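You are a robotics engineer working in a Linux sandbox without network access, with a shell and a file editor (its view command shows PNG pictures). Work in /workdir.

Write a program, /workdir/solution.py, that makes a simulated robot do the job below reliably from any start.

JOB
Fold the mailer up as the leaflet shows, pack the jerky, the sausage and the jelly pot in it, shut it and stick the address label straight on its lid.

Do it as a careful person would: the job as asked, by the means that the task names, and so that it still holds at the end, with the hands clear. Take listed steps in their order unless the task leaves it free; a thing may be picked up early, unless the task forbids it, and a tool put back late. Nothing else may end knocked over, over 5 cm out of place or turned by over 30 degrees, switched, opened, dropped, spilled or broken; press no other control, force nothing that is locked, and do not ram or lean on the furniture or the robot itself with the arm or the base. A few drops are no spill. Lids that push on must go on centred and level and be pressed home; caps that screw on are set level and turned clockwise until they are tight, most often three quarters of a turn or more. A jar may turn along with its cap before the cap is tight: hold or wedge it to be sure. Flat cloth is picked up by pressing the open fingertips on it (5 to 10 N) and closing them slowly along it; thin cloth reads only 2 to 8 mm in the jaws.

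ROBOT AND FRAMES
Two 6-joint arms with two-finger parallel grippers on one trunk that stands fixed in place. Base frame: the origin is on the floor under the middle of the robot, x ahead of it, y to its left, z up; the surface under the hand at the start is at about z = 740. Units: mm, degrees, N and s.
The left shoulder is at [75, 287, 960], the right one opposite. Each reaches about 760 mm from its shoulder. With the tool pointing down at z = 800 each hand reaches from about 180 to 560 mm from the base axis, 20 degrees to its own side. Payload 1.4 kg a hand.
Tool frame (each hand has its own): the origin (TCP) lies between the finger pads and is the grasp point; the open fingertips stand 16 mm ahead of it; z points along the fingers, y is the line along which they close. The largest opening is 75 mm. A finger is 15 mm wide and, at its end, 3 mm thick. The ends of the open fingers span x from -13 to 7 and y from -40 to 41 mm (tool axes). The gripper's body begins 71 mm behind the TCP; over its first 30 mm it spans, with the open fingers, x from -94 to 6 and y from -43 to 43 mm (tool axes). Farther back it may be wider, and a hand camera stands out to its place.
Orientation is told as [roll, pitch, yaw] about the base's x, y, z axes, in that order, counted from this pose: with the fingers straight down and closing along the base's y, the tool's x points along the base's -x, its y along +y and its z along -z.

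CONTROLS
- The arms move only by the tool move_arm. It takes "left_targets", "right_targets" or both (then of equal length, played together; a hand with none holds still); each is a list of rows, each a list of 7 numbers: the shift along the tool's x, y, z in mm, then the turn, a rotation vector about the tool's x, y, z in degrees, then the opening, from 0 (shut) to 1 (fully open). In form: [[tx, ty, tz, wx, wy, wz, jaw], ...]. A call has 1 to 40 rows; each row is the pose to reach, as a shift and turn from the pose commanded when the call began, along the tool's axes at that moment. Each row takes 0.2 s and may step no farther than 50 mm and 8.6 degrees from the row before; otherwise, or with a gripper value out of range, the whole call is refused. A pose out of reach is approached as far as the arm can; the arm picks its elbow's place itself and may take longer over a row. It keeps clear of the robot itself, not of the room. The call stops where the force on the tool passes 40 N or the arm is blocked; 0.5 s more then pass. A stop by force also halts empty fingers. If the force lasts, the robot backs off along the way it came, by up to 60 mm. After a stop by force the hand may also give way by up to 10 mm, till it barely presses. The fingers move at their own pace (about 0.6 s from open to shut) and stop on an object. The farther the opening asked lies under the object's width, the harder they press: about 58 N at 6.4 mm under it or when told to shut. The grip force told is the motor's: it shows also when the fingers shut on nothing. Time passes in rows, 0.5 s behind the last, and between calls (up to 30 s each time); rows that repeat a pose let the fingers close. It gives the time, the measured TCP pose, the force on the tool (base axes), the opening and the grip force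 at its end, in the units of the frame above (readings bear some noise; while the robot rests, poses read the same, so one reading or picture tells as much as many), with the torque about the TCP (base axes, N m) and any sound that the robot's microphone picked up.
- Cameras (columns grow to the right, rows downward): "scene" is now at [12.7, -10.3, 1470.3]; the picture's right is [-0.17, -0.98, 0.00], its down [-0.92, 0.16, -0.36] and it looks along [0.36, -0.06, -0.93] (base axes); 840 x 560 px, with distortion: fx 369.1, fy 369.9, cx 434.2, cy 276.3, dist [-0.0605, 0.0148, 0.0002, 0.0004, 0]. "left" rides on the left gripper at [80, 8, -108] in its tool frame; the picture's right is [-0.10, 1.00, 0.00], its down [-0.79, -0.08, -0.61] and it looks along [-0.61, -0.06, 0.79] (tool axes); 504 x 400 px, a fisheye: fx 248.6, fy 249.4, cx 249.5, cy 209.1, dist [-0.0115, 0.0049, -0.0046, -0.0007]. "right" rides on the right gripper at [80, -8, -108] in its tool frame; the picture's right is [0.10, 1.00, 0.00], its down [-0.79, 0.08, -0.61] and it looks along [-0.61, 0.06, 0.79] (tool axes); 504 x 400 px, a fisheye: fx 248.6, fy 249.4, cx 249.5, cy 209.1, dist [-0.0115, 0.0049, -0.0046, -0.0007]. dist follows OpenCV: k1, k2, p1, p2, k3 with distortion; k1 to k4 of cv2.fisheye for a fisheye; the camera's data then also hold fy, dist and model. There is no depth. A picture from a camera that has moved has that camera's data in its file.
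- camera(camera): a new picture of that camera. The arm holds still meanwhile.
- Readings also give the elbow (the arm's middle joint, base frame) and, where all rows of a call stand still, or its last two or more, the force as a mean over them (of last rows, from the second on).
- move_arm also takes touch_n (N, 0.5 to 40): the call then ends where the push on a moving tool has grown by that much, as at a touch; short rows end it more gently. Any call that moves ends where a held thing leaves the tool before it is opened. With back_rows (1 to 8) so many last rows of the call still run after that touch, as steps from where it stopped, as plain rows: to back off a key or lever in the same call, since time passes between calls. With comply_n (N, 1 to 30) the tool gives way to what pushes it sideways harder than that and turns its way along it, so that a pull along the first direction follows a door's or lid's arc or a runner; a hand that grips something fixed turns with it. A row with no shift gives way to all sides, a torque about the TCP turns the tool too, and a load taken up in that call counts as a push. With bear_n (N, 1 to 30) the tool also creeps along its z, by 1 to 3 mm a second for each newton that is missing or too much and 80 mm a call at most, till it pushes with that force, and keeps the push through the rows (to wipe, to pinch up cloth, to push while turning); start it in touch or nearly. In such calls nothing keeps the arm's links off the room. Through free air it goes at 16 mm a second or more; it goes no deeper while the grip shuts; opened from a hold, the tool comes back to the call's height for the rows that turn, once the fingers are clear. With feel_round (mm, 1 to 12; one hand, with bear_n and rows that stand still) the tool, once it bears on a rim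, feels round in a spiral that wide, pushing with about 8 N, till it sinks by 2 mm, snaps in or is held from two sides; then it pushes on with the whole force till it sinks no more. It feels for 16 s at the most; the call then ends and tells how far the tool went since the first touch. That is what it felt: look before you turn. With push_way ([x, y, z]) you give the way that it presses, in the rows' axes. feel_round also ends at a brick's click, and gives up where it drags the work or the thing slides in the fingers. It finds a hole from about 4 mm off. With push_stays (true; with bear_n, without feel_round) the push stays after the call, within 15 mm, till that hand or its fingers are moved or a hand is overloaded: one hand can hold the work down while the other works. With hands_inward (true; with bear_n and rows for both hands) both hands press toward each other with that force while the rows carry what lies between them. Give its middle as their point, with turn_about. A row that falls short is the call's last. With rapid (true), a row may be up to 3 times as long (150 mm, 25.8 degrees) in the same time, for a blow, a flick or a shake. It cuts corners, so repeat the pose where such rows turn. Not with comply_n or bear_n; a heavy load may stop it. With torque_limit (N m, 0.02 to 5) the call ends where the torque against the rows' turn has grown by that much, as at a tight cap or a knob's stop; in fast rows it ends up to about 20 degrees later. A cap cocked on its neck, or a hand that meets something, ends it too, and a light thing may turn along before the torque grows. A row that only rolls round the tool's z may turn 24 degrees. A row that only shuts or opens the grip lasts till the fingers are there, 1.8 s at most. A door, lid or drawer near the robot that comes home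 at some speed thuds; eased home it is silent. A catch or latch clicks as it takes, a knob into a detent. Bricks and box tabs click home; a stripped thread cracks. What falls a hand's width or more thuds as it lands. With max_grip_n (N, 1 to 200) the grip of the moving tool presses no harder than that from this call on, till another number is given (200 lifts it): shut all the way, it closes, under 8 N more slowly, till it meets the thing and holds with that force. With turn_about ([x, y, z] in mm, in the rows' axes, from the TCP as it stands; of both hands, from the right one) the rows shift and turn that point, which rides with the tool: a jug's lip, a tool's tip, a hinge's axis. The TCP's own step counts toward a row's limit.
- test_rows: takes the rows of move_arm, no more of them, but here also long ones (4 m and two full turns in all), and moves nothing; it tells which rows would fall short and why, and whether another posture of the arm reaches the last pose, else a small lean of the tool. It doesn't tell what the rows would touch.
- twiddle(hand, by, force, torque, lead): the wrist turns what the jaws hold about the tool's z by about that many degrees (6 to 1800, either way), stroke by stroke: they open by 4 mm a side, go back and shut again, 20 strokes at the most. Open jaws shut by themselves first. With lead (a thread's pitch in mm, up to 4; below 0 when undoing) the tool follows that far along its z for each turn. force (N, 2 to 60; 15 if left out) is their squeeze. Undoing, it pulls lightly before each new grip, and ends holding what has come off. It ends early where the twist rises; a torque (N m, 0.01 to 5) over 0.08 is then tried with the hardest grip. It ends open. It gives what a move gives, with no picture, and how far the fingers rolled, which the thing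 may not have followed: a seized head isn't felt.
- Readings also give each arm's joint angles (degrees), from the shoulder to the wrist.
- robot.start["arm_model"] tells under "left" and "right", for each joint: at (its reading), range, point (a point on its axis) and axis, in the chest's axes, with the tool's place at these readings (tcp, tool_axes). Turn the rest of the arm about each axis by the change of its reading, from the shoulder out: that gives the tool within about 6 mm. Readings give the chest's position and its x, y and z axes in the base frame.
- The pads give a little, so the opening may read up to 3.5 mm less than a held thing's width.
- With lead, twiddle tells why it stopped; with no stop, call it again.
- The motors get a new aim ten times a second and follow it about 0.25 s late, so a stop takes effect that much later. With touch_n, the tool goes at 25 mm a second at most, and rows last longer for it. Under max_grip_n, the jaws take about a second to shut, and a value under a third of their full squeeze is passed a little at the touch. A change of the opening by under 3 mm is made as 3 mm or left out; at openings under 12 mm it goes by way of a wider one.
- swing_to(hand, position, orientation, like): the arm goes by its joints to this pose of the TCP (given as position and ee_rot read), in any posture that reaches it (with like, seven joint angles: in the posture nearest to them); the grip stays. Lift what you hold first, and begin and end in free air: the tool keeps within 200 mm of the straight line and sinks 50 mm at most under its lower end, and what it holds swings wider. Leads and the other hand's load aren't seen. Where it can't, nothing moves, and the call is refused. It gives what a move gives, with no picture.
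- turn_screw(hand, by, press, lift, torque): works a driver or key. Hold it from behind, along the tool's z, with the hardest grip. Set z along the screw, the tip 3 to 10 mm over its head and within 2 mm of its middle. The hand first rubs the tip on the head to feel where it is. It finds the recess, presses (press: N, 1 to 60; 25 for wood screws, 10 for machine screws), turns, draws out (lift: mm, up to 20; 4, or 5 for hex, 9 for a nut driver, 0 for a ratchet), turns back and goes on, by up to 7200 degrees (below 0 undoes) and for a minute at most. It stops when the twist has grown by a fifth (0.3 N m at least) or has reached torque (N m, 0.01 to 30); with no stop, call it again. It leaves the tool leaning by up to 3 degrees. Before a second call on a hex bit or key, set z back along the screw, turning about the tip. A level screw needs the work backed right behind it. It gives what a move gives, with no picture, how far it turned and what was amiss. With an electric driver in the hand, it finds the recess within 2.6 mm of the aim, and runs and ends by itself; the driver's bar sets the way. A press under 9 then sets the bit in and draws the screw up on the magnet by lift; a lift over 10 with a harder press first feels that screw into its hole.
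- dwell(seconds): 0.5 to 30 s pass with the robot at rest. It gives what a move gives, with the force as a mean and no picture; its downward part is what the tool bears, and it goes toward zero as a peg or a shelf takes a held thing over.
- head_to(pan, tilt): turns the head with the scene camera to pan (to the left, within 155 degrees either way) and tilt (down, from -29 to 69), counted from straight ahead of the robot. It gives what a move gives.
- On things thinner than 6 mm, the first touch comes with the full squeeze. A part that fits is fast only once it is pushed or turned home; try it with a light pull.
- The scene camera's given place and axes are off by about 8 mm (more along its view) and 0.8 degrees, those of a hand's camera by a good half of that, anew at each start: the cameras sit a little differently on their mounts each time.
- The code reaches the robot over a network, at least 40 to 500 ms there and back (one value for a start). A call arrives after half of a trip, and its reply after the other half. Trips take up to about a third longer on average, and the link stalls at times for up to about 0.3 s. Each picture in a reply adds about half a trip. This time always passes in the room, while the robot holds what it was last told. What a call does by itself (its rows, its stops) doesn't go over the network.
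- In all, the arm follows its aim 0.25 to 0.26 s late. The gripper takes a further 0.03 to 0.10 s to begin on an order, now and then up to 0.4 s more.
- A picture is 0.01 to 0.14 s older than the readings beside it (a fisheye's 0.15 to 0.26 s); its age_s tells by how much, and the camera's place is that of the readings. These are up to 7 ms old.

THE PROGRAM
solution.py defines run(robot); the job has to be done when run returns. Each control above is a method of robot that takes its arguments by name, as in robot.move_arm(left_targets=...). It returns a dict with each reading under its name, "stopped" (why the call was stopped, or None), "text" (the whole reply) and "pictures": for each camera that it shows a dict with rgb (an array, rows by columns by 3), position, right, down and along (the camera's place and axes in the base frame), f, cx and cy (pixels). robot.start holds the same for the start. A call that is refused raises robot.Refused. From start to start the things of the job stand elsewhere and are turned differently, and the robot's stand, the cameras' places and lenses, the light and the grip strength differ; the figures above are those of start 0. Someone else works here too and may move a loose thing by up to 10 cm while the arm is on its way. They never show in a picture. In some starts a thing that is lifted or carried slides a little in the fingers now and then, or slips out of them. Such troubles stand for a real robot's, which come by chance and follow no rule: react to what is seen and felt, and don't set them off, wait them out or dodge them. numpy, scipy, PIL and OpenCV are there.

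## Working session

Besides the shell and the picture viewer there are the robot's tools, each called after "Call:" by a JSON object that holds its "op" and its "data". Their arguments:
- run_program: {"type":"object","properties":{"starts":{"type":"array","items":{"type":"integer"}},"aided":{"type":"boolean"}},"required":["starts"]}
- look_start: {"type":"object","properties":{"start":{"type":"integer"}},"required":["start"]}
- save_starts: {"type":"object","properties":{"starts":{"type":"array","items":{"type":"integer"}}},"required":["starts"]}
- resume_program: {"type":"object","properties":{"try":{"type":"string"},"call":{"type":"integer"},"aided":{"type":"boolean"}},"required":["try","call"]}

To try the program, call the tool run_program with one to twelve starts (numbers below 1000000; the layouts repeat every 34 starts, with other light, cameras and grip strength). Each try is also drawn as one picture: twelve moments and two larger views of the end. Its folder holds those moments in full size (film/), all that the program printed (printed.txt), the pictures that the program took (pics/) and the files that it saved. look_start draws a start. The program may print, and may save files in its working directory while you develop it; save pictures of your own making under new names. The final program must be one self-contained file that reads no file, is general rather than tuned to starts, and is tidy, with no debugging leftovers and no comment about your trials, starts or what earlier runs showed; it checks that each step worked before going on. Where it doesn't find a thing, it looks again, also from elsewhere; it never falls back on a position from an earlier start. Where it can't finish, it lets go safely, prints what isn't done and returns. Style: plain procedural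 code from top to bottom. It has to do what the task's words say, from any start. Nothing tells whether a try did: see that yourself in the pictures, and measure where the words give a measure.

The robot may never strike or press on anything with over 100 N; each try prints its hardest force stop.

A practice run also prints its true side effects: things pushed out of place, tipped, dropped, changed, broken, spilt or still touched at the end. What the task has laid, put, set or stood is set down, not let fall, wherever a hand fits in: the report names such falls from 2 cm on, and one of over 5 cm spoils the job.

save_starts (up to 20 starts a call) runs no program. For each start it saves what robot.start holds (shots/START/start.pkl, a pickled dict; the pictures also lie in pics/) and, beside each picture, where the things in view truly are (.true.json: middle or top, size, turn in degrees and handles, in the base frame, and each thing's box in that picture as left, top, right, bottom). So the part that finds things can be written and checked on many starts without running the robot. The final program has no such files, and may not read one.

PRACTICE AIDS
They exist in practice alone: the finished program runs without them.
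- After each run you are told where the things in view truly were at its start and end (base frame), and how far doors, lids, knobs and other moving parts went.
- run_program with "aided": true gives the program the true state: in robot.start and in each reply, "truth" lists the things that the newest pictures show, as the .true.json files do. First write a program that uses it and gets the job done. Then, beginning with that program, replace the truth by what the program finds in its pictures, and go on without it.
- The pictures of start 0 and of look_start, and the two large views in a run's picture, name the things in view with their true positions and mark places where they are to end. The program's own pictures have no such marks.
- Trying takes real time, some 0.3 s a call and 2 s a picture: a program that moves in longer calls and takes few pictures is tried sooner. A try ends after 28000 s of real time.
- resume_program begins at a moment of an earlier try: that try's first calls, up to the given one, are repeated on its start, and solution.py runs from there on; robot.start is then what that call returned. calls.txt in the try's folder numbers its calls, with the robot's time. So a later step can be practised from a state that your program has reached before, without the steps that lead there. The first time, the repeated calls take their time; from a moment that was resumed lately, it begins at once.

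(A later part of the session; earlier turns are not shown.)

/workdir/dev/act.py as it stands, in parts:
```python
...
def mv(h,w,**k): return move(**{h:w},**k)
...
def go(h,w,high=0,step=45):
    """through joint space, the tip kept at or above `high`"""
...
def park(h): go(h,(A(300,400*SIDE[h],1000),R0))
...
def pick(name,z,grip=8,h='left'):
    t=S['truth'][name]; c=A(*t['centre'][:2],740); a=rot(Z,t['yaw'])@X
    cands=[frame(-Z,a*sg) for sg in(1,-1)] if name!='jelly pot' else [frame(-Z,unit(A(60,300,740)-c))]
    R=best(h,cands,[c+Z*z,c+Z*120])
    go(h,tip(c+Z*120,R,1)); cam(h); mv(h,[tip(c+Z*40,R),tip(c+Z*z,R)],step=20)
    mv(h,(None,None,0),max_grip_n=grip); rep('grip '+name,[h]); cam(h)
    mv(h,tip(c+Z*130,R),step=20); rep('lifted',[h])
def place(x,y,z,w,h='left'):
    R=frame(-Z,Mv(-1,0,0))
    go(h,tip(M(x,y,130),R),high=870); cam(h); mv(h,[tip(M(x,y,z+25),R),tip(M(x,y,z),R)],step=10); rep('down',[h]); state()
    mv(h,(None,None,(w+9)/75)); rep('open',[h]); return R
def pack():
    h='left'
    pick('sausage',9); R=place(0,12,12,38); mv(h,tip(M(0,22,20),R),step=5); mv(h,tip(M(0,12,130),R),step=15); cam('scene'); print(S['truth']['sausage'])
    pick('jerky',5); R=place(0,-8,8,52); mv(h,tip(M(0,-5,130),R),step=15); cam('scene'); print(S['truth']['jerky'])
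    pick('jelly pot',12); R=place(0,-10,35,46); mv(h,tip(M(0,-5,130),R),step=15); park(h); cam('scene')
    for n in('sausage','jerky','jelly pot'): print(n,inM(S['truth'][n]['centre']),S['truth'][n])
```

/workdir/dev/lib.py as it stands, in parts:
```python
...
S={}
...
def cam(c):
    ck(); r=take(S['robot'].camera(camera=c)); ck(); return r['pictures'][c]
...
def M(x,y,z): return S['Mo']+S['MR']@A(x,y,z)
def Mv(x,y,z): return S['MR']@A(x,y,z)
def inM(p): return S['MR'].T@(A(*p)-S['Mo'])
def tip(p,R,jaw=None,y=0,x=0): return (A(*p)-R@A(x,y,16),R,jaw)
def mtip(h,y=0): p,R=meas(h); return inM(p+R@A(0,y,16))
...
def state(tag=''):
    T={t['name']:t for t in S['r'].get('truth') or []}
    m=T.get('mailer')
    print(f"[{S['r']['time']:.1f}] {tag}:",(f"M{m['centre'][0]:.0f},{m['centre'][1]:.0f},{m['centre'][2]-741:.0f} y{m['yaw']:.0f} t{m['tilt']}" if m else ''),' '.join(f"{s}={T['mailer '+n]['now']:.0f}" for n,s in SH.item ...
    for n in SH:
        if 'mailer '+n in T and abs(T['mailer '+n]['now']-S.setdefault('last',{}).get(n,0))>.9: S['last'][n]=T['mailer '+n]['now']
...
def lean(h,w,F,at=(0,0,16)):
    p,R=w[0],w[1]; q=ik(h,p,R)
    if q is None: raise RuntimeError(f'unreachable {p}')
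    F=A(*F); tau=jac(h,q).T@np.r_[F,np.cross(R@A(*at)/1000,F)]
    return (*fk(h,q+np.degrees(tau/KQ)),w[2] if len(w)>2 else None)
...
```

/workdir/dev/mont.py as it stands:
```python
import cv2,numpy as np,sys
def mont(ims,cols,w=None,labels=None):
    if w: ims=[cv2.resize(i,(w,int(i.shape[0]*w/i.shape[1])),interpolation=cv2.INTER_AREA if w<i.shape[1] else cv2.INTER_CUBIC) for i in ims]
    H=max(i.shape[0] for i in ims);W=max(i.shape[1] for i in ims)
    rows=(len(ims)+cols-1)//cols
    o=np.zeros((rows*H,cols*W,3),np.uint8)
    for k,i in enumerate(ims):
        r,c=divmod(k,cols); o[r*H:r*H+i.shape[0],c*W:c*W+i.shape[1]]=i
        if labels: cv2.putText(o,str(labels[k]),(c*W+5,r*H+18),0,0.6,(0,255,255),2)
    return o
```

```bash
cd /workdir; cat dev/lib.py
```

```text
import numpy as np, cv2, time, pickle, json
from scipy.spatial.transform import Rotation as Rot, Slerp
np.set_printoptions(precision=1,suppress=True,linewidth=200)
R0=np.diag([-1.,1,-1])
def A(*x): return np.array(x,float)
def unit(v): v=np.asarray(v,float); return v/np.linalg.norm(v)
def rpy2R(r): return Rot.from_euler('xyz',r,degrees=True).as_matrix()@R0
def R2rpy(R): return Rot.from_matrix(R@R0).as_euler('xyz',degrees=True)
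def rot(axis,deg): return Rot.from_rotvec(unit(axis)*np.radians(deg)).as_matrix()
X,Y,Z=np.eye(3)
def frame(z,x):
    z=unit(z); x=unit(np.asarray(x,float)-z*np.dot(x,z)); return np.column_stack([x,np.cross(z,x),z])
LIM=A([-148,173],[-88,118],[2,175],[-88,88],[2,178],[-118,118])
def chain(hand,q):
    s=1 if hand=='left' else -1
    R=rot(Z,-s*q[0]); o=A(60,300*s,960); sh=o+R@A(20,0,0)
    R=R@rot(Y,q[1]); el=sh+R@A(0,0,264)
    R=R@rot(Y,q[2]-90); w=el+R@A(245,0,60)
    R=R@rot(Y,q[3]-90); c=w+R@A(0,0,-74)
    R=R@rot(X,s*(q[4]-90))@rot(Z,s*q[5]); p=c+R@A(-44,0,-166.3)
    return sh,el,w,c,p,R@R0
def fk(hand,q): return chain(hand,q)[4:]
def ik(hand,p,R):
    s=1 if hand=='left' else -1
    c=p-R@A(44,0,166.3); d=c-A(60,300*s,960); az=np.degrees(np.arctan2(d[1],d[0]))
    M=rot(Z,-az)@R@R0
    b=np.degrees(np.arcsin(np.clip(-M[1,2],-1,1))); a=np.degrees(np.arctan2(M[0,2],M[2,2])); g=np.degrees(np.arctan2(M[1,0],M[1,1]))
    w=A(np.hypot(d[0],d[1])-20,0,d[2])+rot(Y,a)@A(0,0,74)
    L=np.linalg.norm(w); l2=np.hypot(245,60)
    cs=(L*L-264**2-l2*l2)/(2*264*l2)
    if abs(cs)>1: return None
    bend=np.arccos(cs); q2=np.degrees(np.arctan2(w[0],w[2])-np.arctan2(l2*np.sin(bend),264+l2*np.cos(bend)))
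    q3=np.degrees(bend)+np.degrees(np.arctan2(60,245))
    return A(-s*az,q2,q3,(a-q2-q3+180+180)%360-180,90+s*b,s*g)
def margin(hand,p,R):
    q=ik(hand,p,R)
    if q is None: return -99
    m=np.minimum(q-LIM[:,0],LIM[:,1]-q); return min(m.min(),q[2]-14)
S={}
def init(robot):
    S['robot']=robot; take(robot.start)
    for h in('left','right'):
        S[h]=list(meas(h))+[min(1,S['r'][h+'_finger_gap']/75)]
    if robot.start['time']>0:
        import glob,os
        key=lambda f:A(*map(float,os.path.basename(f)[:-4].split('_')))
        dist=lambda f:np.abs((key(f)-key(ckname()))*[2,1,1]).sum()-1e-5*(os.path.getmtime(f)-time.time())
        f=min(glob.glob('/workdir/dev/ck/*.pkl'),key=dist); print('checkpoint',os.path.basename(f),os.path.basename(ckname()))
        if dist(f)<25: T=S.get('truth',{}); S.update(pickle.load(open(f,'rb'))); S.setdefault('truth',{}).update(T)
def ckname():
    r=S['r']; return '/workdir/dev/ck/%.1f_%.0f_%.0f.pkl'%(r['time'],sum(r['left_position']),sum(r['right_position']))
def ck():
    try: pickle.dump({k:v for k,v in S.items() if k not in('robot','r')},open(ckname(),'wb'))
    except OSError as e: print('ck',e)
def take(r):
    if 'left_position' in r: S['r']=r
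    if r.get('truth'):
        S.setdefault('truth',{}).update({t['name']:t for t in r['truth']})
    return r
def meas(h): return A(*S['r'][h+'_position']),rpy2R(S['r'][h+'_ee_rot'])
def joints(h): return np.delete(S['r'][h+'_joint angles'],2)
def force(h): return A(*S['r'][h+'_wrist_force'])
def rep(tag='',hs=('left','right')):
    r=S['r']; print(f"[{r['time']:.1f}] {tag}",*[f"{h[0]}: p{meas(h)[0]} e{meas(h)[0]-S[h][0]} F{force(h)} g{r[h+'_finger_gap']}/{r[h+'_gripper_force']}" for h in hs], r['stopped'] or '', r.get('sound',''))
def swing(h,p,R):
    q=ik(h,A(*p),R)
    r=take(S['robot'].swing_to(hand=h,position=[float(x) for x in p],orientation=[float(x) for x in R2rpy(R)],**({} if q is None else {'like':[float(x) for x in np.insert(q,2,0)]})))
    S[h][0],S[h][1]=A(*p),R
    if r['stopped']: print('swing stopped',r['stopped']); S[h][0],S[h][1]=meas(h)
    return r
def move(left=None,right=None,step=30,turn=8,**kw):
    """each: list of (p,R,jaw) with None = keep"""
    W={h:w for h,w in(('left',left),('right',right)) if w is not None}
    for h in W:
        if isinstance(W[h],tuple): W[h]=[W[h]]
    n=max(len(w) for w in W.values()); rows={h:[] for h in W}; cur={h:list(S[h]) for h in W}
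    for i in range(n):
        nxt={}
        for h in W:
            w=W[h][i] if i<len(W[h]) else ()
            w=list(w)+[None]*(3-len(w)); nxt[h]=[c if x is None else x for c,x in zip(cur[h],w)]; nxt[h][0]=A(*nxt[h][0])
        rv={h:Rot.from_matrix(cur[h][1].T@nxt[h][1]).as_rotvec() for h in W}
        k=max(max(1,int(np.ceil(np.linalg.norm(nxt[h][0]-cur[h][0])/step-1e-6)),int(np.ceil(np.degrees(np.linalg.norm(rv[h]))/turn-1e-6))) for h in W)
        for h in W:
            for j in range(1,k+1):
                f=j/k; rows[h].append((cur[h][0]*(1-f)+nxt[h][0]*f,cur[h][1]@Rot.from_rotvec(rv[h]*f).as_matrix(),cur[h][2]*(1-f)+nxt[h][2]*f))
        cur=nxt
    N=len(next(iter(rows.values())))
    for a in range(0,N,40):
        args={}
        for h in W:
            p0,Rc,_=S[h]
            args[h+'_targets']=[[*map(float,Rc.T@(p-p0)),*map(float,Rot.from_matrix(Rc.T@R).as_rotvec(degrees=True)),float(np.clip(j,0,1))] for p,R,j in rows[h][a:a+40]]
        ck(); r=take(S['robot'].move_arm(**args,**kw))
        for h in W: S[h]=list(rows[h][a:a+40][-1])
        extra=[k for k in r if not any(k.endswith(e) for e in('_position','_ee_rot','_wrist_force','_moment','_finger_gap','_gripper_force','mean force','joint angles','_elbow',"z of")) and k not in('stops so far','hardest press of base, trunk or arm so far','stopped','text','time','truth','pictures','chest position','chest axes','head pan, tilt')]
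        for k in extra: print('   *',k,r[k])
        if r['stopped'] or any('out of reach' in k for k in r):
            print('   stopped:',r['stopped'])
            if not r['stopped'] and not S.get('tolerant'): raise RuntimeError('short')
            for h in(('left','right') if r['stopped'] else W): S[h][0],S[h][1]=meas(h)
            break
    return r
def cam(c):
    ck(); r=take(S['robot'].camera(camera=c)); ck(); return r['pictures'][c]
def camR(c): return np.array([c['right'],c['down'],c['along']],float)
def Kof(c): return np.array([[c['f'],0,c['cx']],[0,c['fy'],c['cy']],[0,0,1.]])
def project(c,P):
    P=np.asarray(P,float); Q=(P.reshape(-1,3)-c['position'])@camR(c).T; d=c['dist']
    if c['model']=='fisheye':
        r=np.hypot(Q[:,0],Q[:,1])+1e-9; t=np.arctan2(r,Q[:,2]); t2=t*t
        k=t*(1+t2*(d[0]+t2*(d[1]+t2*(d[2]+t2*d[3]))))/r; x,y=Q[:,0]*k,Q[:,1]*k
    else:
        a,b=Q[:,0]/Q[:,2],Q[:,1]/Q[:,2]; r2=a*a+b*b; k=1+r2*(d[0]+r2*(d[1]+r2*d[4]))
        x=a*k+2*d[2]*a*b+d[3]*(r2+2*a*a); y=b*k+d[2]*(r2+2*b*b)+2*d[3]*a*b
    return np.stack([c['f']*x+c['cx'],c['fy']*y+c['cy']],-1).reshape(P.shape[:-1]+(2,))
def rays(c,uv):
    uv=np.asarray(uv,float).reshape(-1,1,2)
    if c['model']=='fisheye':
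        x=(uv[:,0]-[c['cx'],c['cy']])/[c['f'],c['fy']]; td=np.hypot(*x.T)+1e-9; t=td.copy(); d=c['dist']
        for _ in range(8): t2=t*t; t=td/(1+t2*(d[0]+t2*(d[1]+t2*(d[2]+t2*d[3]))))
        v=np.column_stack([x*(np.sin(t)/td)[:,None],np.cos(t)])
    else:
        n=cv2.undistortPoints(uv,Kof(c),np.array(c['dist'],float))[:,0]; v=np.column_stack([n,np.ones(len(n))]); v/=np.linalg.norm(v,axis=1)[:,None]
    return v@camR(c)
def onplane(c,uv,z):
    v=rays(c,uv); return np.array(c['position'])+v*((z-c['position'][2])/v[:,2])[:,None]
def load(path):
    c=json.load(open(path.replace('.png','.json'))); c={k:(np.array(v) if isinstance(v,list) else v) for k,v in c.items()}
    c['rgb']=cv2.imread(path)[:,:,::-1].copy(); return c
def warp(c,o,ex,ey,w,h,s=1):
    u,v=np.meshgrid(np.arange(int(w*s))/s,np.arange(int(h*s))/s)
    uv=project(c,A(*o)+u[...,None]*A(*ex)+v[...,None]*A(*ey)).astype(np.float32)
    return cv2.remap(c['rgb'],uv[...,0],uv[...,1],cv2.INTER_CUBIC)
def lookpose(hand,eye,target,xdir):
    """tool pose that puts the hand camera at eye, looking at target"""
    s=1 if hand=='left' else -1
    C=frame(A(-.61,-.06*s,.79),A(-.1*s,1,0)); al=unit(A(*target)-A(*eye)); dn=unit(A(*xdir)-al*np.dot(xdir,al))
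    R=frame(al,np.cross(dn,al))@C.T
    return A(*eye)-R@A(80,8*s,-108),R
def setM():
    m=S['truth']['mailer']; S['MR']=rot(Z,m['yaw']); S['Mo']=A(*m['centre'][:2],740)
def M(x,y,z): return S['Mo']+S['MR']@A(x,y,z)
def Mv(x,y,z): return S['MR']@A(x,y,z)
def inM(p): return S['MR'].T@(A(*p)-S['Mo'])
def tip(p,R,jaw=None,y=0,x=0): return (A(*p)-R@A(x,y,16),R,jaw)
def mtip(h,y=0): p,R=meas(h); return inM(p+R@A(0,y,16))
SH={'front wall':'F','back wall':'B','left front ear':'lfe','right front ear':'rfe','left back ear':'lbe','right back ear':'rbe','left outer wall':'Lo','left wall top':'Lt','left inner wall':'Li','right outer wall':'Ro','right wall top':'Rt','right inner wall':'Ri','lid':'lid','left lid wing':'lw','right lid wing':'rw','tuck flap':'tf'}
def state(tag=''):
    T={t['name']:t for t in S['r'].get('truth') or []}
    m=T.get('mailer')
    print(f"[{S['r']['time']:.1f}] {tag}:",(f"M{m['centre'][0]:.0f},{m['centre'][1]:.0f},{m['centre'][2]-741:.0f} y{m['yaw']:.0f} t{m['tilt']}" if m else ''),' '.join(f"{s}={T['mailer '+n]['now']:.0f}" for n,s in SH.items() if 'mailer '+n in T and abs(T['mailer '+n]['now'])>1.5 and abs(T['mailer '+n]['now']-S.setdefault('last',{}).get(n,0))>.9))
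    for n in SH:
        if 'mailer '+n in T and abs(T['mailer '+n]['now']-S.setdefault('last',{}).get(n,0))>.9: S['last'][n]=T['mailer '+n]['now']
def dwell(s=.5): return take(S['robot'].dwell(seconds=s))
def ang(n):
    for t in S['r'].get('truth') or []:
        if t['name']=='mailer '+n: return t['now']
def cs(a): return np.cos(np.radians(a)),np.sin(np.radians(a))
def jac(h,q):
    p,R=fk(h,q); J=np.zeros((6,6))
    for i in range(6):
        d=np.zeros(6);d[i]=.01;p2,R2=fk(h,q+d)
        J[:3,i]=(p2-p)/1000/np.radians(.01); J[3:,i]=Rot.from_matrix(R2@R.T).as_rotvec()/np.radians(.01)
    return J
def jrep(h):
    q=joints(h); qc=ik(h,S[h][0],S[h][1]); w=np.r_[force(h),S['r'][h+'_moment']]
    with open('jlog.txt','a') as f: print(h,*qc,*q,*w,file=f)
    return qc-q,jac(h,q).T@w
KQ=A(80,80,80,10,10,10)
def lean(h,w,F,at=(0,0,16)):
    p,R=w[0],w[1]; q=ik(h,p,R)
    if q is None: raise RuntimeError(f'unreachable {p}')
    F=A(*F); tau=jac(h,q).T@np.r_[F,np.cross(R@A(*at)/1000,F)]
    return (*fk(h,q+np.degrees(tau/KQ)),w[2] if len(w)>2 else None)
def felt(h,at=(0,0,16)):
    """force the tip exerts, from joint deflections (weighted by friction)"""
    q=joints(h); qc=ik(h,S[h][0],S[h][1]); J=jac(h,q); r=meas(h)[1]@A(*at)/1000
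    Jt=J[:3]+np.cross(J[3:].T,r).T; w=1/A(.7,1,1,.1,.1,.1)
    return np.linalg.lstsq(Jt.T*w[:,None],KQ*np.radians(qc-q)*w,rcond=None)[0]
def hold(h,p,R,F=20):
    swing(h,*tip(p+A(0,0,60),R)[:2]); move(**{h:[tip(p+A(0,0,20),R,0),tip(p+A(0,0,4),R,0),lean(h,tip(p+A(0,0,4),R,0),[0,0,-F])]},step=12)
def best(h,cands,pts):
    return max(cands,key=lambda R:min(margin(h,*tip(p,R)[:2]) for p in pts))
```

```bash
cd /workdir; cat dev/act.py; cat solution.py
```

```text
from lib import *
OTHER={'left':'right','right':'left'}; SIDE={'left':1,'right':-1}
def mv(h,w,**k): return move(**{h:w},**k)
def tilted(d,t,x): return frame(-Z*cs(t)[0]+d*cs(t)[1],x)
def mtipw(h,at=(0,0,16)): p,R=meas(h); return p+R@A(*at)
def go(h,w,high=0,step=45):
    """through joint space, the tip kept at or above `high`"""
    q0=ik(h,S[h][0],S[h][1]); q1=ik(h,w[0],w[1]); rows=[]
    if q1 is None: raise RuntimeError('unreachable')
    z0=(S[h][0]+16*S[h][1][:,2])[2]; z1=(w[0]+16*w[1][:,2])[2]; high=max(high,min(z0,z1))
    n=max(2,int(np.abs(q1-q0).max()/6)+1)
    for f in np.linspace(0,1,n+1):
        p,R=fk(h,q0+(q1-q0)*f); rows.append((p+Z*max(0,high-(p+16*R[:,2])[2]),R))
    if high<=z0+.1: rows=rows[1:]
    return mv(h,rows+[w],step=step)
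def park(h): go(h,(A(300,400*SIDE[h],1000),R0))
def press(h,p,R,F=20,bias=A(0,0,0)):
    go(h,tip(p+A(0,0,110),R,0)); mv(h,[tip(p+A(0,0,25),R,0)],step=25)
    mv(h,[tip(p+A(0,0,4),R,0),lean(h,tip(p+A(0,0,4),R,0),[0,0,-4])],step=8)
    q=mtipw(h); q[:2]=p[:2]
    for F in(F,F-4,F-7):
        r=mv(h,lean(h,tip(q,R,0),-F*Z+bias),step=6); print('press',F,felt(h),force(h))
        if not r['stopped']: break
    S['hold',h]=(q,R)
def release(h,up=110):
    q,R=S['hold',h]; mv(h,[tip(q+3*Z,R),tip(q+up*Z,R)],step=20)
def hook_edge(h,e,d,r,prime,peak,apeak,N=2.8,N2=4.5,t0=-8,tries=4,name=None,back=0):
    s=np.cross(Z,d); sx=s if s[0]<0 else -s
    sg=np.sign(frame(-Z,sx)[:,1]@d); at=A(0,3*sg,16)
    T=lambda u,z,t=t0:tip(e+d*u+Z*z,tilted(d,t,sx),0,y=3*sg)
    L=lambda u,z,fu,fz,t=t0:lean(h,T(u,z,t),d*fu+Z*fz)
    def mt(): p=mtipw(h,at)-e; return A(p@d,p[2])
    def engage(u):
        """creep to the edge just above the table, then settle on the table against it"""
        z=z0+1.5; mv(h,[T(u-4,z+3),T(u,z)],step=6); log=[]
        for k in range(14):
            m=mt(); log.append(m); z+=np.clip(z0+1-m[1],-1,1)
            if u-m[0]>12: break
            u+=3.5*(abs(z0+1-m[1])<.7 or u-m[0]>6)
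            mv(h,L(m[0],z,(u-m[0])*.17,0))
        u=mt()[0]; mv(h,[L(u,z0,1.5,-2.5),L(u,z0,1.5,-2.5),L(u,z0,N,-1)],step=4)
        print('engage',*log[-4:],len(log),'->',mt(),{t['name'][7:]:t['now'] for t in S['r'].get('truth',[]) if 0.2<t.get('now',0)<15})
        return mt()[0]
    go(h,T(-18,90))
    mv(h,[T(-18,15)],step=25); mv(h,[T(-16,3),L(-16,0,0,-3)],step=8); z0=mt()[1]; mv(h,T(-16,z0+5))
    u0=engage(-12)
    mv(h,[L(u0,z0+prime-1,N,2.2),L(u0,z0+prime,N,2.2)],step=3); state(f'primed {mt()}')
    mv(h,[L(u0-12,z0+prime+2,0,0)],step=10)
    def P(a,t,n):
        c,s=cs(a); ft=peak*min(a/apeak,1)+1
        return L(u0+r-r*c,z0+r*s,n*c+ft*s,ft*c-n*s,t)
    for k in range(tries):
        u0=engage(u0-10)
        mv(h,[P(1,0,N),P(2,10,N),P(3,20,N),P(4,30,N),P(6,40,N2),P(8,45,N2)],step=5); state(f'8 {mt()}')
        mv(h,[P(12,45,N2),P(16,45,N2),P(20,45,N2)],step=8); u,z=mt()-A(u0+r,z0); f=felt(h,at); state(f'20 r={np.hypot(u,z):.0f} a={np.degrees(np.arctan2(z,-u)):.0f} f={A(f@d,f[2])}'); cam(h)
        if (ang(name) or 0)>6: break
        mv(h,[T(u0+r*.06,z0+r*.4+8,45),T(u0-20,z0+r*.3+8,20),T(u0-16,z0+8)],step=15)
    else: raise RuntimeError('hook')
    return lambda a,rr,t=45,b=0:tip(e+d*(u0+r-rr*cs(a)[0]-2*cs(a)[1])+Z*(z0+1.5+rr*cs(a)[1]-2*cs(a)[0]),rot(np.cross(Z,sx),b)@tilted(d,t,sx),0,y=3*sg)
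def fold_wall(side):
    """side=+1 back, -1 front"""
    d=Mv(0,-side,0); h='left' if d[1]<0 else 'right'; o=OTHER[h]
    x=25*np.sign(Mv(1,0,0)[0]) if side<0 else 0
    s=np.cross(Z,d); sx=s if s[0]<0 else -s
    press(o,M(x,-24 if side>0 else 25,0),tilted(-d,10 if side>0 else 30,sx),bias=-2.5*d)
    F=lambda a,rr,f,n=0,t=45:lean(h,Q(a,rr,t),f*(d*cs(a)[1]+Z*cs(a)[0])+n*(d*cs(a)[0]-Z*cs(a)[1]))
    if side>0:
        Q=hook_edge(h,M(x,313,0),d,251,35,1.3,20,N2=2.8,name='back wall')
        mv(h,[F(22,240,1.5,1,60),F(24,212,1.5,1,70),F(28,172,2,1,70)],step=15); state(f'28 {mtip(h)}')
        mv(h,[F(40,160,2,0,68),F(55,150,2,0,66),F(70,140,2,0,65)],step=15); state(f'70 {mtip(h)}')
        mv(h,[F(68,100,2,0,65),F(66,54,3,1,65),F(85,54,5,0,60)],step=12); state(f'85 {mtip(h)}')
    else:
        Q=hook_edge(h,M(x,-130,0),d,68,4,4.5,10,name='front wall')
        mv(h,[F(30,66,4,3),F(45,58,4,1),F(60,54,4.5),F(75,54,4.5),F(85,54,4.5)],step=8); state('85')
    f=5+1*(side>0); t=45+7*(side>0)
    mv(h,[F(100,55,f,0,t),F(115,55,f+side,0,t),F(130,55,f+2+side,0,t)],step=10); state(f'130 {mtip(h)}')
    mv(h,F(150,55,f+13+side,0,t),step=8); state(f'top {mtip(h)} {felt(h)}')
    dwell(30)
    state('held')
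    mv(h,[F(130,55,4,0,t),F(105,55,2,0,t),Q(75,55,t),Q(25,55,55)]+[Q(20,130,65)]*(side>0),step=15); state('rest')
    if side>0: mv(h,[Q(22,260,62),Q(25,290,52)],step=25)
    else: mv(h,Q(50,160),step=25)
    release(o); cam('scene'); state('released')
def turn_box(h,c,yaw=-90):
    """pinch the front wall and carry the box toward c"""
    x=35*np.sign(Mv(1,0,0)[1]*SIDE[h]-.5*Mv(1,0,0)[0])
    a=(yaw-np.degrees(np.arctan2(*Mv(1,0,0)[1::-1]))+180)%360-180
    def pose(f,sg,z=38,y=-63):
        Rm=rot(Z,a*f)@S['MR']; o=S['Mo']*(1-f)+A(*c,740)*f
        return tip(o+Rm@A(x,y,z),frame(-Z,Rm@X*sg))[:2]
    fs=np.linspace(0,1,13)
    def reach(sg): return next((i for i,f in enumerate(fs) if min(margin(h,*pose(f,sg)),margin(h,*pose(f,sg,110)))<5),len(fs))
    sg=max((1,-1),key=reach); n=reach(sg); print('turn',a,n)
    go(h,(*pose(0,sg,110,-70),.8)); mv(h,[pose(0,sg,50,-70),pose(0,sg)],step=20); mv(h,(None,None,0),max_grip_n=30); rep('pinched',[h]); state()
    mv(h,[pose(f,sg) for f in fs[1:n]],step=15); state('turned')
    mv(h,(None,None,.6),max_grip_n=200); mv(h,pose(fs[n-1],sg,110),step=25)
def hold_floor(s):
    o='left' if s>0 else 'right'
    press(o,M(-45*s,-15,0),rot(Mv(1,0,0),15)@tilted(Mv(s,0,0),8,Mv(0,-1,0)),bias=Mv(1*s,0,0))
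def fold_ears(s):
    h='right' if s>0 else 'left'
    for e,W in((1,70),(-1,83)):
        def Rof(a):
            if e>0: return rot(Z,-s*np.interp(a,[45,130],[0,35]))@tilted(Mv(-s,0,0),45,Mv(0,-1,0))
            return rot(Mv(1,0,0),np.interp(a,[20,60],[15,0]))@tilted(Mv(-s,0,0),30,Mv(-s,-.3,0))
        u=A(0,e*cs(W)[0],cs(W)[1]); n=A(0,-e*cs(W)[1],cs(W)[0])
        def E(a,f=0,off=(0,0,0),r=35):
            c,sn=cs(a); P=A(97.5*s,61.5*e,1.5)+u*14+r*(c*s*X+sn*n)+A(*off)*[s,e,1]
            return lean(h,tip(M(*P),Rof(a),0,x=7),f*Mv(*(c*n-sn*s*X)))
        if e>0: go(h,E(0,0,(50,25,100))); mv(h,[E(0,0,(50,25,3)),E(0,0,(0,22,0))],step=20)
        else: go(h,E(0,0,(0,22,100))); mv(h,E(0,0,(0,22,0)),step=20)
        state('ear0')
        mv(h,[E(0,2),E(20,3)],step=10); state(f'ear20 {mtip(h)}')
        mv(h,[E(45,2.5),E(70,2)],step=10); state(f'ear70 {mtip(h)}')
        mv(h,[E(a,2) for a in(95,120,135,150+4*e)],step=10); state(f'ear150 {mtip(h)}'); dwell(8)
        mv(h,[E(130,1),E(100),E(70),E(50,r=50)],step=15); mv(h,E(50,0,(30,0,90),50),step=25); state('ear rest')
def touch_back(s):
    h='right' if s>0 else 'left'; R=rot(Z,-12*s)@tilted(Mv(-s,0,0),55,Mv(0,-1,0))
    T=lambda x,y,z,f=0:lean(h,tip(M(x*s,y,z),R,0,x=7),Mv(0,-f,0))
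    go(h,T(190,110,110)); mv(h,[T(175,128,45),T(95,135,42)],step=20); state('behind')
    mv(h,[T(95,122,85,.5),T(95,95,110,1),T(95,62,120,1.5),T(95,40,114,2)],step=10); state(f'pushed {mtip(h)}'); cam('scene'); dwell(3)
    mv(h,[T(95,62,120),T(95,90,115),T(190,90,130)],step=15); state('left')
def touch_front(s):
    h='right' if s>0 else 'left'; R=rot(Mv(1,0,0),10)@tilted(Mv(-s,0,0),20,Mv(-s,-.7,0))
    T=lambda y,z,f=0:lean(h,tip(M(80*s,y,z),R,0),Mv(0,f,0))
    go(h,T(-105,110)); mv(h,[T(-105,45),T(-80,45),T(-64,45,1.5)],step=15); state('touched'); mv(h,[T(-95,50),T(-95,110)],step=20); state('left')
def raise_side(s):
    h='right' if s>0 else 'left'; d=Mv(-s,0,0); sx=Mv(0,-1,0); y=-8
    Q=hook_edge(h,M(246*s,y,0),d,145,20,1.8,20,N2=2.8,name=h+' outer wall')
    F=lambda a,rr,f,n=0,t=45:lean(h,Q(a,rr,t,np.interp(a,[20,75],[0,25])),f*(d*cs(a)[1]+Z*cs(a)[0])+n*(d*cs(a)[0]-Z*cs(a)[1]))
    mv(h,[F(30,138,1.5,1,50),F(45,125,1.5,0,50),F(60,118,1.5)],step=12); state(f'60 {mtip(h)}')
    mv(h,[F(75,118,2),F(88,118,2)],step=12); state(f'90 {mtip(h)}'); cam('scene')
    S['u']=inM(Q(90,122)[0]+Q(90,122)[1]@A(0,0,16))[0]*s-105.8; print('shift',S['u'])
def roll_side(s,first=0):
    h='right' if s>0 else 'left'; d=Mv(-s,0,0); sx=Mv(0,-1,0); u=S.get('u',-2)
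    def G(b,t,f,w,r=50):
        """inner fingertip on the inner wall at angle b, jaws w apart"""
        c,n=cs(b); R=rot(Mv(1,0,0),np.interp(b,[150,225],[25,45]))@tilted(d,t,sx); sg=np.sign(R[:,1]@d); at=A(0,sg*w/2,16)
        y=np.interp(b,[150,225],[-8,30])
        P=A(np.interp(b,[90,180,270],[100.9,98.5,94])+r*c+np.interp(b,[90,180,270],[4,2,1.5])*n,y,np.interp(b,[180,270],[74,70])+r*n-2*c)
        return lean(h,tip(M(s*(u+P[0]),y,P[2]),R,w/75,y=at[1]),f*(d*n+Z*c),at)
    if first<1:
        mv(h,[G(90,45,2.5,w) for w in(0,15,30,45,60,75)],step=10); state(f'open {mtip(h)}')
        mv(h,[G(105,42,4,75),G(120,36,4,75),G(135,28,4,75)],step=10); state(f'135 {mtip(h)}')
    mv(h,[G(150,18,4,75),G(165,8,4,75),G(185,0,4,72)],step=10); state(f'185 {mtip(h)}'); cam('scene')
    mv(h,[G(200,0,3,62),G(212,0,3,52),G(225,0,2,44)],step=6); state(f'225 {mtip(h)}'); cam('scene')
    mv(h,[G(240,0,1,34),G(250,0,1,28)],step=6); state(f'250 {mtip(h)}'); rep('',[h])
    R=rot(Mv(1,0,0),45)@tilted(d,0,sx)
    T=lambda z,f,j,g=0:lean(h,lean(h,tip(M(s*(u+97.5+max(j-10,0)/2*(g>0)),35,z),R,j/75),-f*Z,A(8,0,-65)),-g*d)
    def st(tag): print(tag,[ang(h+' '+n) for n in('outer wall','wall top','inner wall')],ang('back wall'),ang('front wall'),S['r'][h+'_finger_gap'],S['r'][h+'_gripper_force'],mtip(h),felt(h,(8,0,-65)))
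    mv(h,T(18,5,28),step=5); st('palm')
    mv(h,(None,None,0)); st('squeezed'); cam(h)
    mv(h,T(18,15,0,5),step=6); st('pushed')
    mv(h,T(18,15,20,5)); st('eased')
    mv(h,T(18,20,20,4),step=8); st('home')
    mv(h,T(25,0,35),step=8); mv(h,(S[h][0]+Z*90,),step=20); state('up'); cam('scene')
def pick(name,z,grip=8,h='left'):
    t=S['truth'][name]; c=A(*t['centre'][:2],740); a=rot(Z,t['yaw'])@X
    cands=[frame(-Z,a*sg) for sg in(1,-1)] if name!='jelly pot' else [frame(-Z,unit(A(60,300,740)-c))]
    R=best(h,cands,[c+Z*z,c+Z*120])
    go(h,tip(c+Z*120,R,1)); cam(h); mv(h,[tip(c+Z*40,R),tip(c+Z*z,R)],step=20)
    mv(h,(None,None,0),max_grip_n=grip); rep('grip '+name,[h]); cam(h)
    mv(h,tip(c+Z*130,R),step=20); rep('lifted',[h])
def place(x,y,z,w,h='left'):
    R=frame(-Z,Mv(-1,0,0))
    go(h,tip(M(x,y,130),R),high=870); cam(h); mv(h,[tip(M(x,y,z+25),R),tip(M(x,y,z),R)],step=10); rep('down',[h]); state()
    mv(h,(None,None,(w+9)/75)); rep('open',[h]); return R
def pack():
    h='left'
    pick('sausage',9); R=place(0,12,12,38); mv(h,tip(M(0,22,20),R),step=5); mv(h,tip(M(0,12,130),R),step=15); cam('scene'); print(S['truth']['sausage'])
    pick('jerky',5); R=place(0,-8,8,52); mv(h,tip(M(0,-5,130),R),step=15); cam('scene'); print(S['truth']['jerky'])
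    pick('jelly pot',12); R=place(0,-10,35,46); mv(h,tip(M(0,-5,130),R),step=15); park(h); cam('scene')
    for n in('sausage','jerky','jelly pot'): print(n,inM(S['truth'][n]['centre']),S['truth'][n])
import sys; sys.path.insert(0,'/workdir/dev')
from act import *
def run(robot):
    init(robot); S['tolerant']=1
    for h in('left','right'): swing(h,A(300,400*SIDE[h],1000),R0)
    cam('scene'); setM(); pack()
```

```bash
cd /workdir; python - <<'E'
import re
s=open('dev/act.py').read()
s=s.replace("""    go(h,tip(M(x,y,130),R),high=870); cam(h);""","""    go(h,tip(M(-190,-60,140),R),high=880); mv(h,[tip(M(x,-50,135),R),tip(M(x,y-10,120),R)]); state('over'); cam(h);""")
s=s.replace("""mv(h,tip(M(0,12,130),R),step=15); cam('scene')""","""mv(h,tip(M(0,12,80),R),step=15); out(R); cam('scene')""")
s=s.replace("""mv(h,tip(M(0,-5,130),R),step=15); cam('scene')""","""mv(h,tip(M(0,-5,80),R),step=15); out(R); cam('scene')""")
s=s.replace("""mv(h,tip(M(0,-5,130),R),step=15); park(h)""","""mv(h,tip(M(0,-5,80),R),step=15); out(R); park(h)""")
s+="""def out(R,h='left'): mv(h,[tip(M(0,-15,120),R),tip(M(0,-50,135),R),tip(M(-190,-60,140),R)])
"""
open('dev/act.py','w').write(s)
E
tail -5 runs/056_start4/calls.txt; ls runs/056_start4/film
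```

```text
207 472.8 s camera
208 474.9 s move_arm
209 478.3 s move_arm
210 481.0 s move_arm
211 481.1 s camera
00_329s.png
01_347s.png
02_367s.png
03_388s.png
04_408s.png
05_408s.png
06_446s.png
07_452s.png
08_456s.png
09_473s.png
10_481s.png
11_481s.png
```

Call:
{"op": "resume_program", "data": {"try": "runs/056_start4", "call": 211, "aided": true}}

```text
start 4: the program ran to its end; ended at 580 s after 47 calls; force stops 0; side effects: none; picture: runs/058_start4/film.png
truly, at the start (base frame, mm): mailer middle [367.0, 103.0, 741.0], turned -165.0 degrees; jerky middle [301.0, 339.0, 750.0], turned 35.0 degrees; mailer inside top [368.0, 99.0, 743.0], turned -165.0 degrees; sausage middle [457.0, 437.0, 758.0], turned 39.0 degrees; jelly pot middle [333.0, 439.0, 759.0], turned 72.0 degrees; address label middle [386.0, -324.0, 815.0], turned -109.0 degrees; label feeder middle [425.0, -337.0, 777.0], turned -109.0 degrees; mailer front wall middle [343.0, 195.0, 741.0], turned to 0.0 degrees (shut 90.0, open 0.0); mailer left front ear middle [465.0, 226.0, 741.0], turned to -0.0 degrees (shut 90.0, open 0.0); mailer right front ear middle [223.0, 163.0, 741.0], turned to -0.0 degrees (shut 90.0, open 0.0); mailer tuck flap middle [438.0, -169.0, 741.0], turned to -0.0 degrees (shut 90.0, open 0.0); mailer right lid wing middle [304.0, -111.0, 741.0], turned to 0.0 degrees (shut 90.0, open 0.0); mailer left outer wall middle [499.0, 137.0, 741.0], turned to 0.0 degrees (shut 90.0, open 0.0); mailer right outer wall middle [236.0, 69.0, 741.0], turned to -0.0 degrees (shut 90.0, open 0.0); mailer left wall top middle [535.0, 146.0, 741.0], turned to 0.0 degrees (shut 90.0, open 0.0); mailer right wall top middle [200.0, 59.0, 741.0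], turned to -0.0 degrees (shut 90.0, open 0.0)
truly, at the end (base frame, mm): mailer middle [374.0, -33.0, 741.0], turned -90.0 degrees; jerky middle [334.0, -27.0, 771.0], turned -90.0 degrees; mailer inside top [378.0, -33.0, 743.0], turned -90.0 degrees; sausage middle [383.0, -27.0, 761.0], turned -90.0 degrees; jelly pot middle [357.0, -23.0, 793.0], turned -65.0 degrees; address label middle [387.0, -324.0, 815.0], turned -109.0 degrees; label feeder middle [426.0, -338.0, 777.0], turned -109.0 degrees; mailer right lid wing middle [452.0, -145.0, 870.0], turned to 29.5 degrees (shut 90.0, open 0.0); mailer right wall top middle [373.0, -130.0, 811.0], turned to 89.9 degrees (shut 90.0, open 0.0); mailer right outer wall middle [373.0, -134.0, 776.0], turned to 89.6 degrees (shut 90.0, open 0.0); mailer right inner wall middle [373.0, -127.0, 777.0], turned to 89.5 degrees (shut 90.0, open 0.0); mailer right back ear middle [408.0, -130.0, 775.0], turned to 89.5 degrees (shut 90.0, open 0.0); mailer left lid wing middle [465.0, 82.0, 864.0], turned to -0.0 degrees (shut 90.0, open 0.0); mailer left wall top middle [374.0, 65.0, 811.0], turned to 90.1 degrees (shut 90.0, open 0.0); mailer left outer wall middle [374.0, 68.0, 776.0], turned to 89.6 degrees (shut 90.0, open 0.0); mailer left inner wall middle [374.0, 61.0, 777.0], turned to 89.3 degrees (shut 90.0, open 0.0)
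truly, parts that move: mailer front wall turns from 90 (shut) to 0 (open) degrees: 0 at the start, 0 to 90.7 on the way, 90.4 at the end; mailer left front ear turns from 90 (shut) to 0 (open) degrees: -0 at the start, -0 to -0 on the way, -0 at the end; mailer right front ear turns from 90 (shut) to 0 (open) degrees: -0 at the start, -0 to -0 on the way, -0 at the end; mailer tuck flap turns from 90 (shut) to 0 (open) degrees: -0 at the start, -1.3 to -0 on the way, -1.3 at the end; mailer right lid wing turns from 90 (shut) to 0 (open) degrees: 0 at the start, 0 to 29.5 on the way, 29.5 at the end; mailer left outer wall turns from 90 (shut) to 0 (open) degrees: 0 at the start, 0 to 89.6 on the way, 89.6 at the end; mailer right outer wall turns from 90 (shut) to 0 (open) degrees: -0 at the start, -0 to 89.6 on the way, 89.6 at the end; mailer left wall top turns from 90 (shut) to 0 (open) degrees: 0 at the start, 0 to 90.1 on the way, 90.1 at the end
checkpoint 481.0_1699_899.pkl 481.1_1699_898.pkl
[490.9] grip sausage l: p[455.5 437.  764.9] e[-1.5  0.  -0.1] F[-1.5 -1.1 -0.5] g35.6/7.7  
[493.1] lifted l: p[456.6 437.  876.8] e[-0.4  0.  -9.2] F[ 0.3 -0.3 -3.2] g35.6/7.9  
[501.8] over: M373,-32,0 y-91 t0 B=89 lid=-27 rw=30
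[505.0] down l: p[383.4 -34.2 773.9] e[-1.6 -2.   5.9] F[ 3.7 -4.1  3.5] g35.6/7.9  
[505.0] : M373,-32,0 y-91 t0 
[506.0] open l: p[382.9 -33.6 772.5] e[-2.1 -1.4  4.5] F[-0.1  0.5  1.4] g46.9/0.1  
{'name': 'sausage', 'centre': [383.0, -27.0, 761.0], 'size': [140.0, 38.0, 36.0], 'yaw': -90.0, 'tilt': 0, 'foot_top_z': [743.0, 779.0]}
[523.0] grip jerky l: p[251.1 333.4 761.2] e[-0.9 -0.6  0.2] F[-0.8  0.5  0.4] g52.1/11.4  
[525.2] lifted l: p[250.3 333.5 884.2] e[-1.7 -0.5 -1.8] F[ 0.9  1.3 -3.6] g52.1/11.6  
[534.4] over: M374,-33,0 y-90 t0 
[537.6] down l: p[363.9 -36.  796.9] e[-1.1 -4.1 32.9] F[-7.3  5.8 11.2] g54.1/11.9  
[537.6] : M374,-33,0 y-90 t0 
[539.9] open l: p[363.5 -34.6 802.2] e[-1.5 -2.7 38.2] F[ 0.3 -0.1  0.7] g61.1/0.0  
{'name': 'jerky', 'centre': [345.0, -26.0, 769.0], 'size': [100.0, 52.0, 20.0], 'yaw': -89.0, 'tilt': 90, 'foot_top_z': [743.0, 795.0]}
[555.7] grip jelly pot l: p[333.8 439.5 769.2] e[0.8 0.5 1.2] F[-1.5 -0.4 -0.9] g45.2/10.5  
[557.7] lifted l: p[331.8 437.4 882.6] e[-1.2 -1.6 -3.4] F[ 2.5  1.6 -3.3] g45.2/10.5  
[565.6] over: M374,-33,0 y-90 t0 
[568.4] down l: p[361.1 -35.1 821.4] e[-1.9 -3.3 30.4] F[ 0.8 -2.5 10.5] g45.2/10.1  
[568.4] : M374,-33,0 y-90 t0 
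[570.2] open l: p[359.3 -33.7 823.5] e[-3.7 -1.9 32.5] F[-0.3  0.1  0.1] g55.1/0.2  
sausage [-5.2  9.9 21. ] {'name': 'sausage', 'centre': [383.0, -27.0, 761.0], 'size': [140.0, 38.0, 36.0], 'yaw': -90.0, 'tilt': 0, 'foot_top_z': [743.0, 779.0]}
jerky [ -4.3 -39.1  31. ] {'name': 'jerky', 'centre': [334.0, -27.0, 771.0], 'size': [100.0, 52.0, 20.0], 'yaw': -90.0, 'tilt': 114, 'foot_top_z': [743.0, 799.0]}
jelly pot [ -8.7 -16.2  53. ] {'name': 'jelly pot', 'centre': [357.0, -23.0, 793.0], 'size': [46.0, 46.0, 38.0], 'yaw': -65.0, 'tilt': 62, 'foot_top_z': [755.0, 831.0]}
```

```bash
cd /workdir; python - <<'E'
s=open('dev/act.py').read()
a=s.index('def pack():'); b=s.index('def out(')
s=s[:a]+'''def pack():
    h='left'
    pick('sausage',9); R=place(0,8,14,38); mv(h,tip(M(0,8,55),R),step=15)
    mv(h,[tip(M(0,-15,55),R),tip(M(0,-25,55),R,0),(None,None,0),tip(M(0,-28,22),R,0)],step=15)
    mv(h,[lean(h,tip(M(0,y,20),R,0),Mv(0,f,0)) for y,f in((-10,1),(19,1.5),(19,2.5))],step=6); print(mtip(h))
    mv(h,[tip(M(0,5,25),R),tip(M(0,0,80),R)],step=15); out(R); cam('scene'); print(inM(S['truth']['sausage']['centre']))
    pick('jerky',8); R=place(0,-11,14,52); mv(h,tip(M(0,-5,80),R),step=15); out(R); cam('scene'); print(S['truth']['jerky'])
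    pick('jelly pot',14); R=place(0,-10,39,46); mv(h,tip(M(0,-5,80),R),step=15); out(R); park(h); cam('scene')
    for n in('sausage','jerky','jelly pot'): print(n,inM(S['truth'][n]['centre']),S['truth'][n]['tilt'])
'''+s[b:]
open('dev/act.py','w').write(s)
E
```

```text
(no output)
```

Call:
{"op": "resume_program", "data": {"try": "runs/056_start4", "call": 211, "aided": true}}

```text
start 4: the program ran to its end; ended at 583 s after 49 calls; force stops 0; side effects: none; picture: runs/059_start4/film.png
truly, at the start (base frame, mm): mailer middle [367.0, 103.0, 741.0], turned -165.0 degrees; jerky middle [301.0, 339.0, 750.0], turned 35.0 degrees; mailer inside top [368.0, 99.0, 743.0], turned -165.0 degrees; sausage middle [457.0, 437.0, 758.0], turned 39.0 degrees; jelly pot middle [333.0, 439.0, 759.0], turned 72.0 degrees; address label middle [386.0, -324.0, 815.0], turned -109.0 degrees; label feeder middle [425.0, -337.0, 777.0], turned -109.0 degrees; mailer front wall middle [343.0, 195.0, 741.0], turned to 0.0 degrees (shut 90.0, open 0.0); mailer left front ear middle [465.0, 226.0, 741.0], turned to -0.0 degrees (shut 90.0, open 0.0); mailer right front ear middle [223.0, 163.0, 741.0], turned to -0.0 degrees (shut 90.0, open 0.0); mailer tuck flap middle [438.0, -169.0, 741.0], turned to -0.0 degrees (shut 90.0, open 0.0); mailer right lid wing middle [304.0, -111.0, 741.0], turned to 0.0 degrees (shut 90.0, open 0.0); mailer left outer wall middle [499.0, 137.0, 741.0], turned to 0.0 degrees (shut 90.0, open 0.0); mailer right outer wall middle [236.0, 69.0, 741.0], turned to -0.0 degrees (shut 90.0, open 0.0); mailer left wall top middle [535.0, 146.0, 741.0], turned to 0.0 degrees (shut 90.0, open 0.0); mailer right wall top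 middle [200.0, 59.0, 741.0], turned to -0.0 degrees (shut 90.0, open 0.0)
truly, at the end (base frame, mm): mailer middle [375.0, -33.0, 741.0], turned -91.0 degrees; jerky middle [360.0, -28.0, 753.0], turned -90.0 degrees; mailer inside top [379.0, -33.0, 743.0], turned -91.0 degrees; sausage middle [417.0, -27.0, 761.0], turned -91.0 degrees; jelly pot middle [359.0, -25.0, 782.0], turned -45.0 degrees; address label middle [387.0, -324.0, 815.0], turned -109.0 degrees; label feeder middle [426.0, -338.0, 777.0], turned -109.0 degrees; mailer right lid wing middle [453.0, -145.0, 870.0], turned to 29.5 degrees (shut 90.0, open 0.0); mailer right wall top middle [374.0, -130.0, 811.0], turned to 89.8 degrees (shut 90.0, open 0.0); mailer right outer wall middle [374.0, -134.0, 776.0], turned to 89.6 degrees (shut 90.0, open 0.0); mailer right inner wall middle [374.0, -126.0, 777.0], turned to 89.6 degrees (shut 90.0, open 0.0); mailer right back ear middle [408.0, -131.0, 775.0], turned to 89.5 degrees (shut 90.0, open 0.0); mailer left lid wing middle [467.0, 82.0, 864.0], turned to -0.0 degrees (shut 90.0, open 0.0); mailer left wall top middle [377.0, 65.0, 811.0], turned to 90.1 degrees (shut 90.0, open 0.0); mailer left outer wall middle [377.0, 69.0, 776.0], turned to 89.6 degrees (shut 90.0, open 0.0); mailer left inner wall middle [377.0, 61.0, 777.0], turned to 89.3 degrees (shut 90.0, open 0.0)
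truly, parts that move: mailer front wall turns from 90 (shut) to 0 (open) degrees: 0 at the start, 0 to 90.7 on the way, 89.1 at the end; mailer left front ear turns from 90 (shut) to 0 (open) degrees: -0 at the start, -0 to -0 on the way, -0 at the end; mailer right front ear turns from 90 (shut) to 0 (open) degrees: -0 at the start, -0 to -0 on the way, -0 at the end; mailer tuck flap turns from 90 (shut) to 0 (open) degrees: -0 at the start, -1.3 to -0 on the way, -1.3 at the end; mailer right lid wing turns from 90 (shut) to 0 (open) degrees: 0 at the start, 0 to 29.5 on the way, 29.5 at the end; mailer left outer wall turns from 90 (shut) to 0 (open) degrees: 0 at the start, 0 to 89.6 on the way, 89.6 at the end; mailer right outer wall turns from 90 (shut) to 0 (open) degrees: -0 at the start, -0 to 89.6 on the way, 89.6 at the end; mailer left wall top turns from 90 (shut) to 0 (open) degrees: 0 at the start, 0 to 90.1 on the way, 90.1 at the end
checkpoint 481.0_1699_899.pkl 481.1_1699_898.pkl
[490.9] grip sausage l: p[456.2 436.4 766.1] e[-0.8 -0.6  1.1] F[-1.  -0.7 -0.4] g35.6/7.1  
[493.1] lifted l: p[456.6 436.1 877.3] e[-0.4 -0.9 -8.7] F[-4.3 -1.9 -3. ] g35.6/7.3  
[501.8] over: M373,-32,0 y-91 t0 B=89 lid=-27
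[505.0] down l: p[379.4 -34.5 774.9] e[-1.6 -2.4  4.9] F[ 2.5 -2.3  3.1] g35.6/7.0  
[505.0] : M373,-32,0 y-91 t0 
[506.0] open l: p[379.2 -31.8 771.7] e[-1.8  0.3  1.7] F[-1.3  2.   0.9] g47.5/0.1  
[ 2.1 27.9 23.6]
[-5.8 45.9 21. ]
[529.3] grip jerky l: p[251.3 334.3 764.4] e[-0.7  0.3  0.4] F[ 0.4 -0.3  0. ] g52.1/6.5  
[531.5] lifted l: p[250.2 334.9 882.8] e[-1.8  0.9 -3.2] F[-0.5 -0.1 -3.2] g52.1/6.8  
[540.6] over: M378,-32,0 y-91 t0 rw=30
[543.8] down l: p[363.  -35.5 775.1] e[ 1.  -3.7  5.1] F[-0.4 -0.9  1.6] g52.1/6.0  
[543.8] : M378,-32,0 y-91 t0 F=90
[544.8] open l: p[363.9 -35.1 775.1] e[ 1.9 -3.3  5.1] F[-0.9  1.2  0.5] g61.1/0.1  
{'name': 'jerky', 'centre': [360.0, -28.0, 753.0], 'size': [100.0, 52.0, 20.0], 'yaw': -90.0, 'tilt': 0, 'foot_top_z': [743.0, 763.0]}
[559.7] grip jelly pot l: p[333.1 439.7 771. ] e[0.1 0.7 1. ] F[-0.2  1.3  0. ] g45.5/7.3  
[561.7] lifted l: p[330.6 438.5 881.3] e[-2.4 -0.5 -4.7] F[-0.1 -0.7 -4.5] g45.5/7.0  
[569.6] over: M375,-33,0 y-91 t0 
[572.2] down l: p[361.  -34.5 799.8] e[-2.  -2.7  4.8] F[-2.   1.8  0.7] g45.5/7.1  
[572.2] : M375,-33,0 y-91 t0 
[573.2] open l: p[361.  -34.  799.1] e[-2.  -2.2  4.1] F[-1.4  1.6  1.5] g55.4/0.1  
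sausage [-5.8 43.9 21. ] 0
jerky [ -3.8 -13.1  13. ] 0
jelly pot [ -6.8 -14.1  42. ] 0
```

```bash
cd /workdir; tail -2 runs/059_start4/calls.txt; python dev/v.py -c scene -n 1 -w 1100 --crop 250,150,650,450; cat dev/v.py
```

```text
259 582.3 s move_arm
260 582.4 s camera
/workdir/runs/059_start4 256s 259s 277s 292s 308s
#!/usr/bin/env python3
"""v.py [run] [-c cam] [-n last n] [-s start idx] [-w width] [-k cols] [--crop x0,y0,x1,y1 (scene)]"""
import sys,glob,argparse,os;sys.path.insert(0,'/workdir/dev')
from mont import *
a=argparse.ArgumentParser();a.add_argument('run',nargs='?');a.add_argument('-c',default='');a.add_argument('-n',type=int,default=6);a.add_argument('-w',type=int,default=600);a.add_argument('-k',type=int,default=3);a.add_argument('--crop',default='220,90,640,400');a.add_argument('-i');a.add_argument('-o',default='a');a.add_argument('-f',action='store_true')
a=a.parse_args()
ds=sorted(glob.glob('/workdir/runs/*'),key=lambda d:(int(os.path.basename(d).split('_')[0]),d))
d=[x for x in ds if os.path.basename(x).startswith(a.run)][-1] if a.run else ds[-1]
fs=sorted(glob.glob(d+('/film/*' if a.f else f'/pics/*{a.c}')+'.png'),key=lambda f:int(os.path.basename(f).split('_')[0]))
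print(d,' '.join(os.path.basename(f)[:-4].replace('scene','s').replace('left','l').replace('right','r').replace('_','') for f in fs[-60:]))
if a.i: ids=[int(x) for x in a.i.split(',')]; fs=[f for f in fs if int(os.path.basename(f).split('_')[0]) in ids]
else: fs=fs[-a.n:]
x0,y0,x1,y1=map(int,a.crop.split(','))
ims=[]
for f in fs:
    im=cv2.imread(f)
    im=im[y0:y1,x0:x1] if im.shape[1]>600 else im[::-1,::-1]
    g=np.log(.45)/np.log(np.clip(np.median(im)/255,.1,.8)); ims.append((255*(im/255.)**min(1,g)).astype(np.uint8))
cv2.imwrite(f'/workdir/dev/{a.o}.png',mont(ims,min(a.k,len(ims)),a.w,[os.path.basename(f)[:-4] for f in fs]))
```

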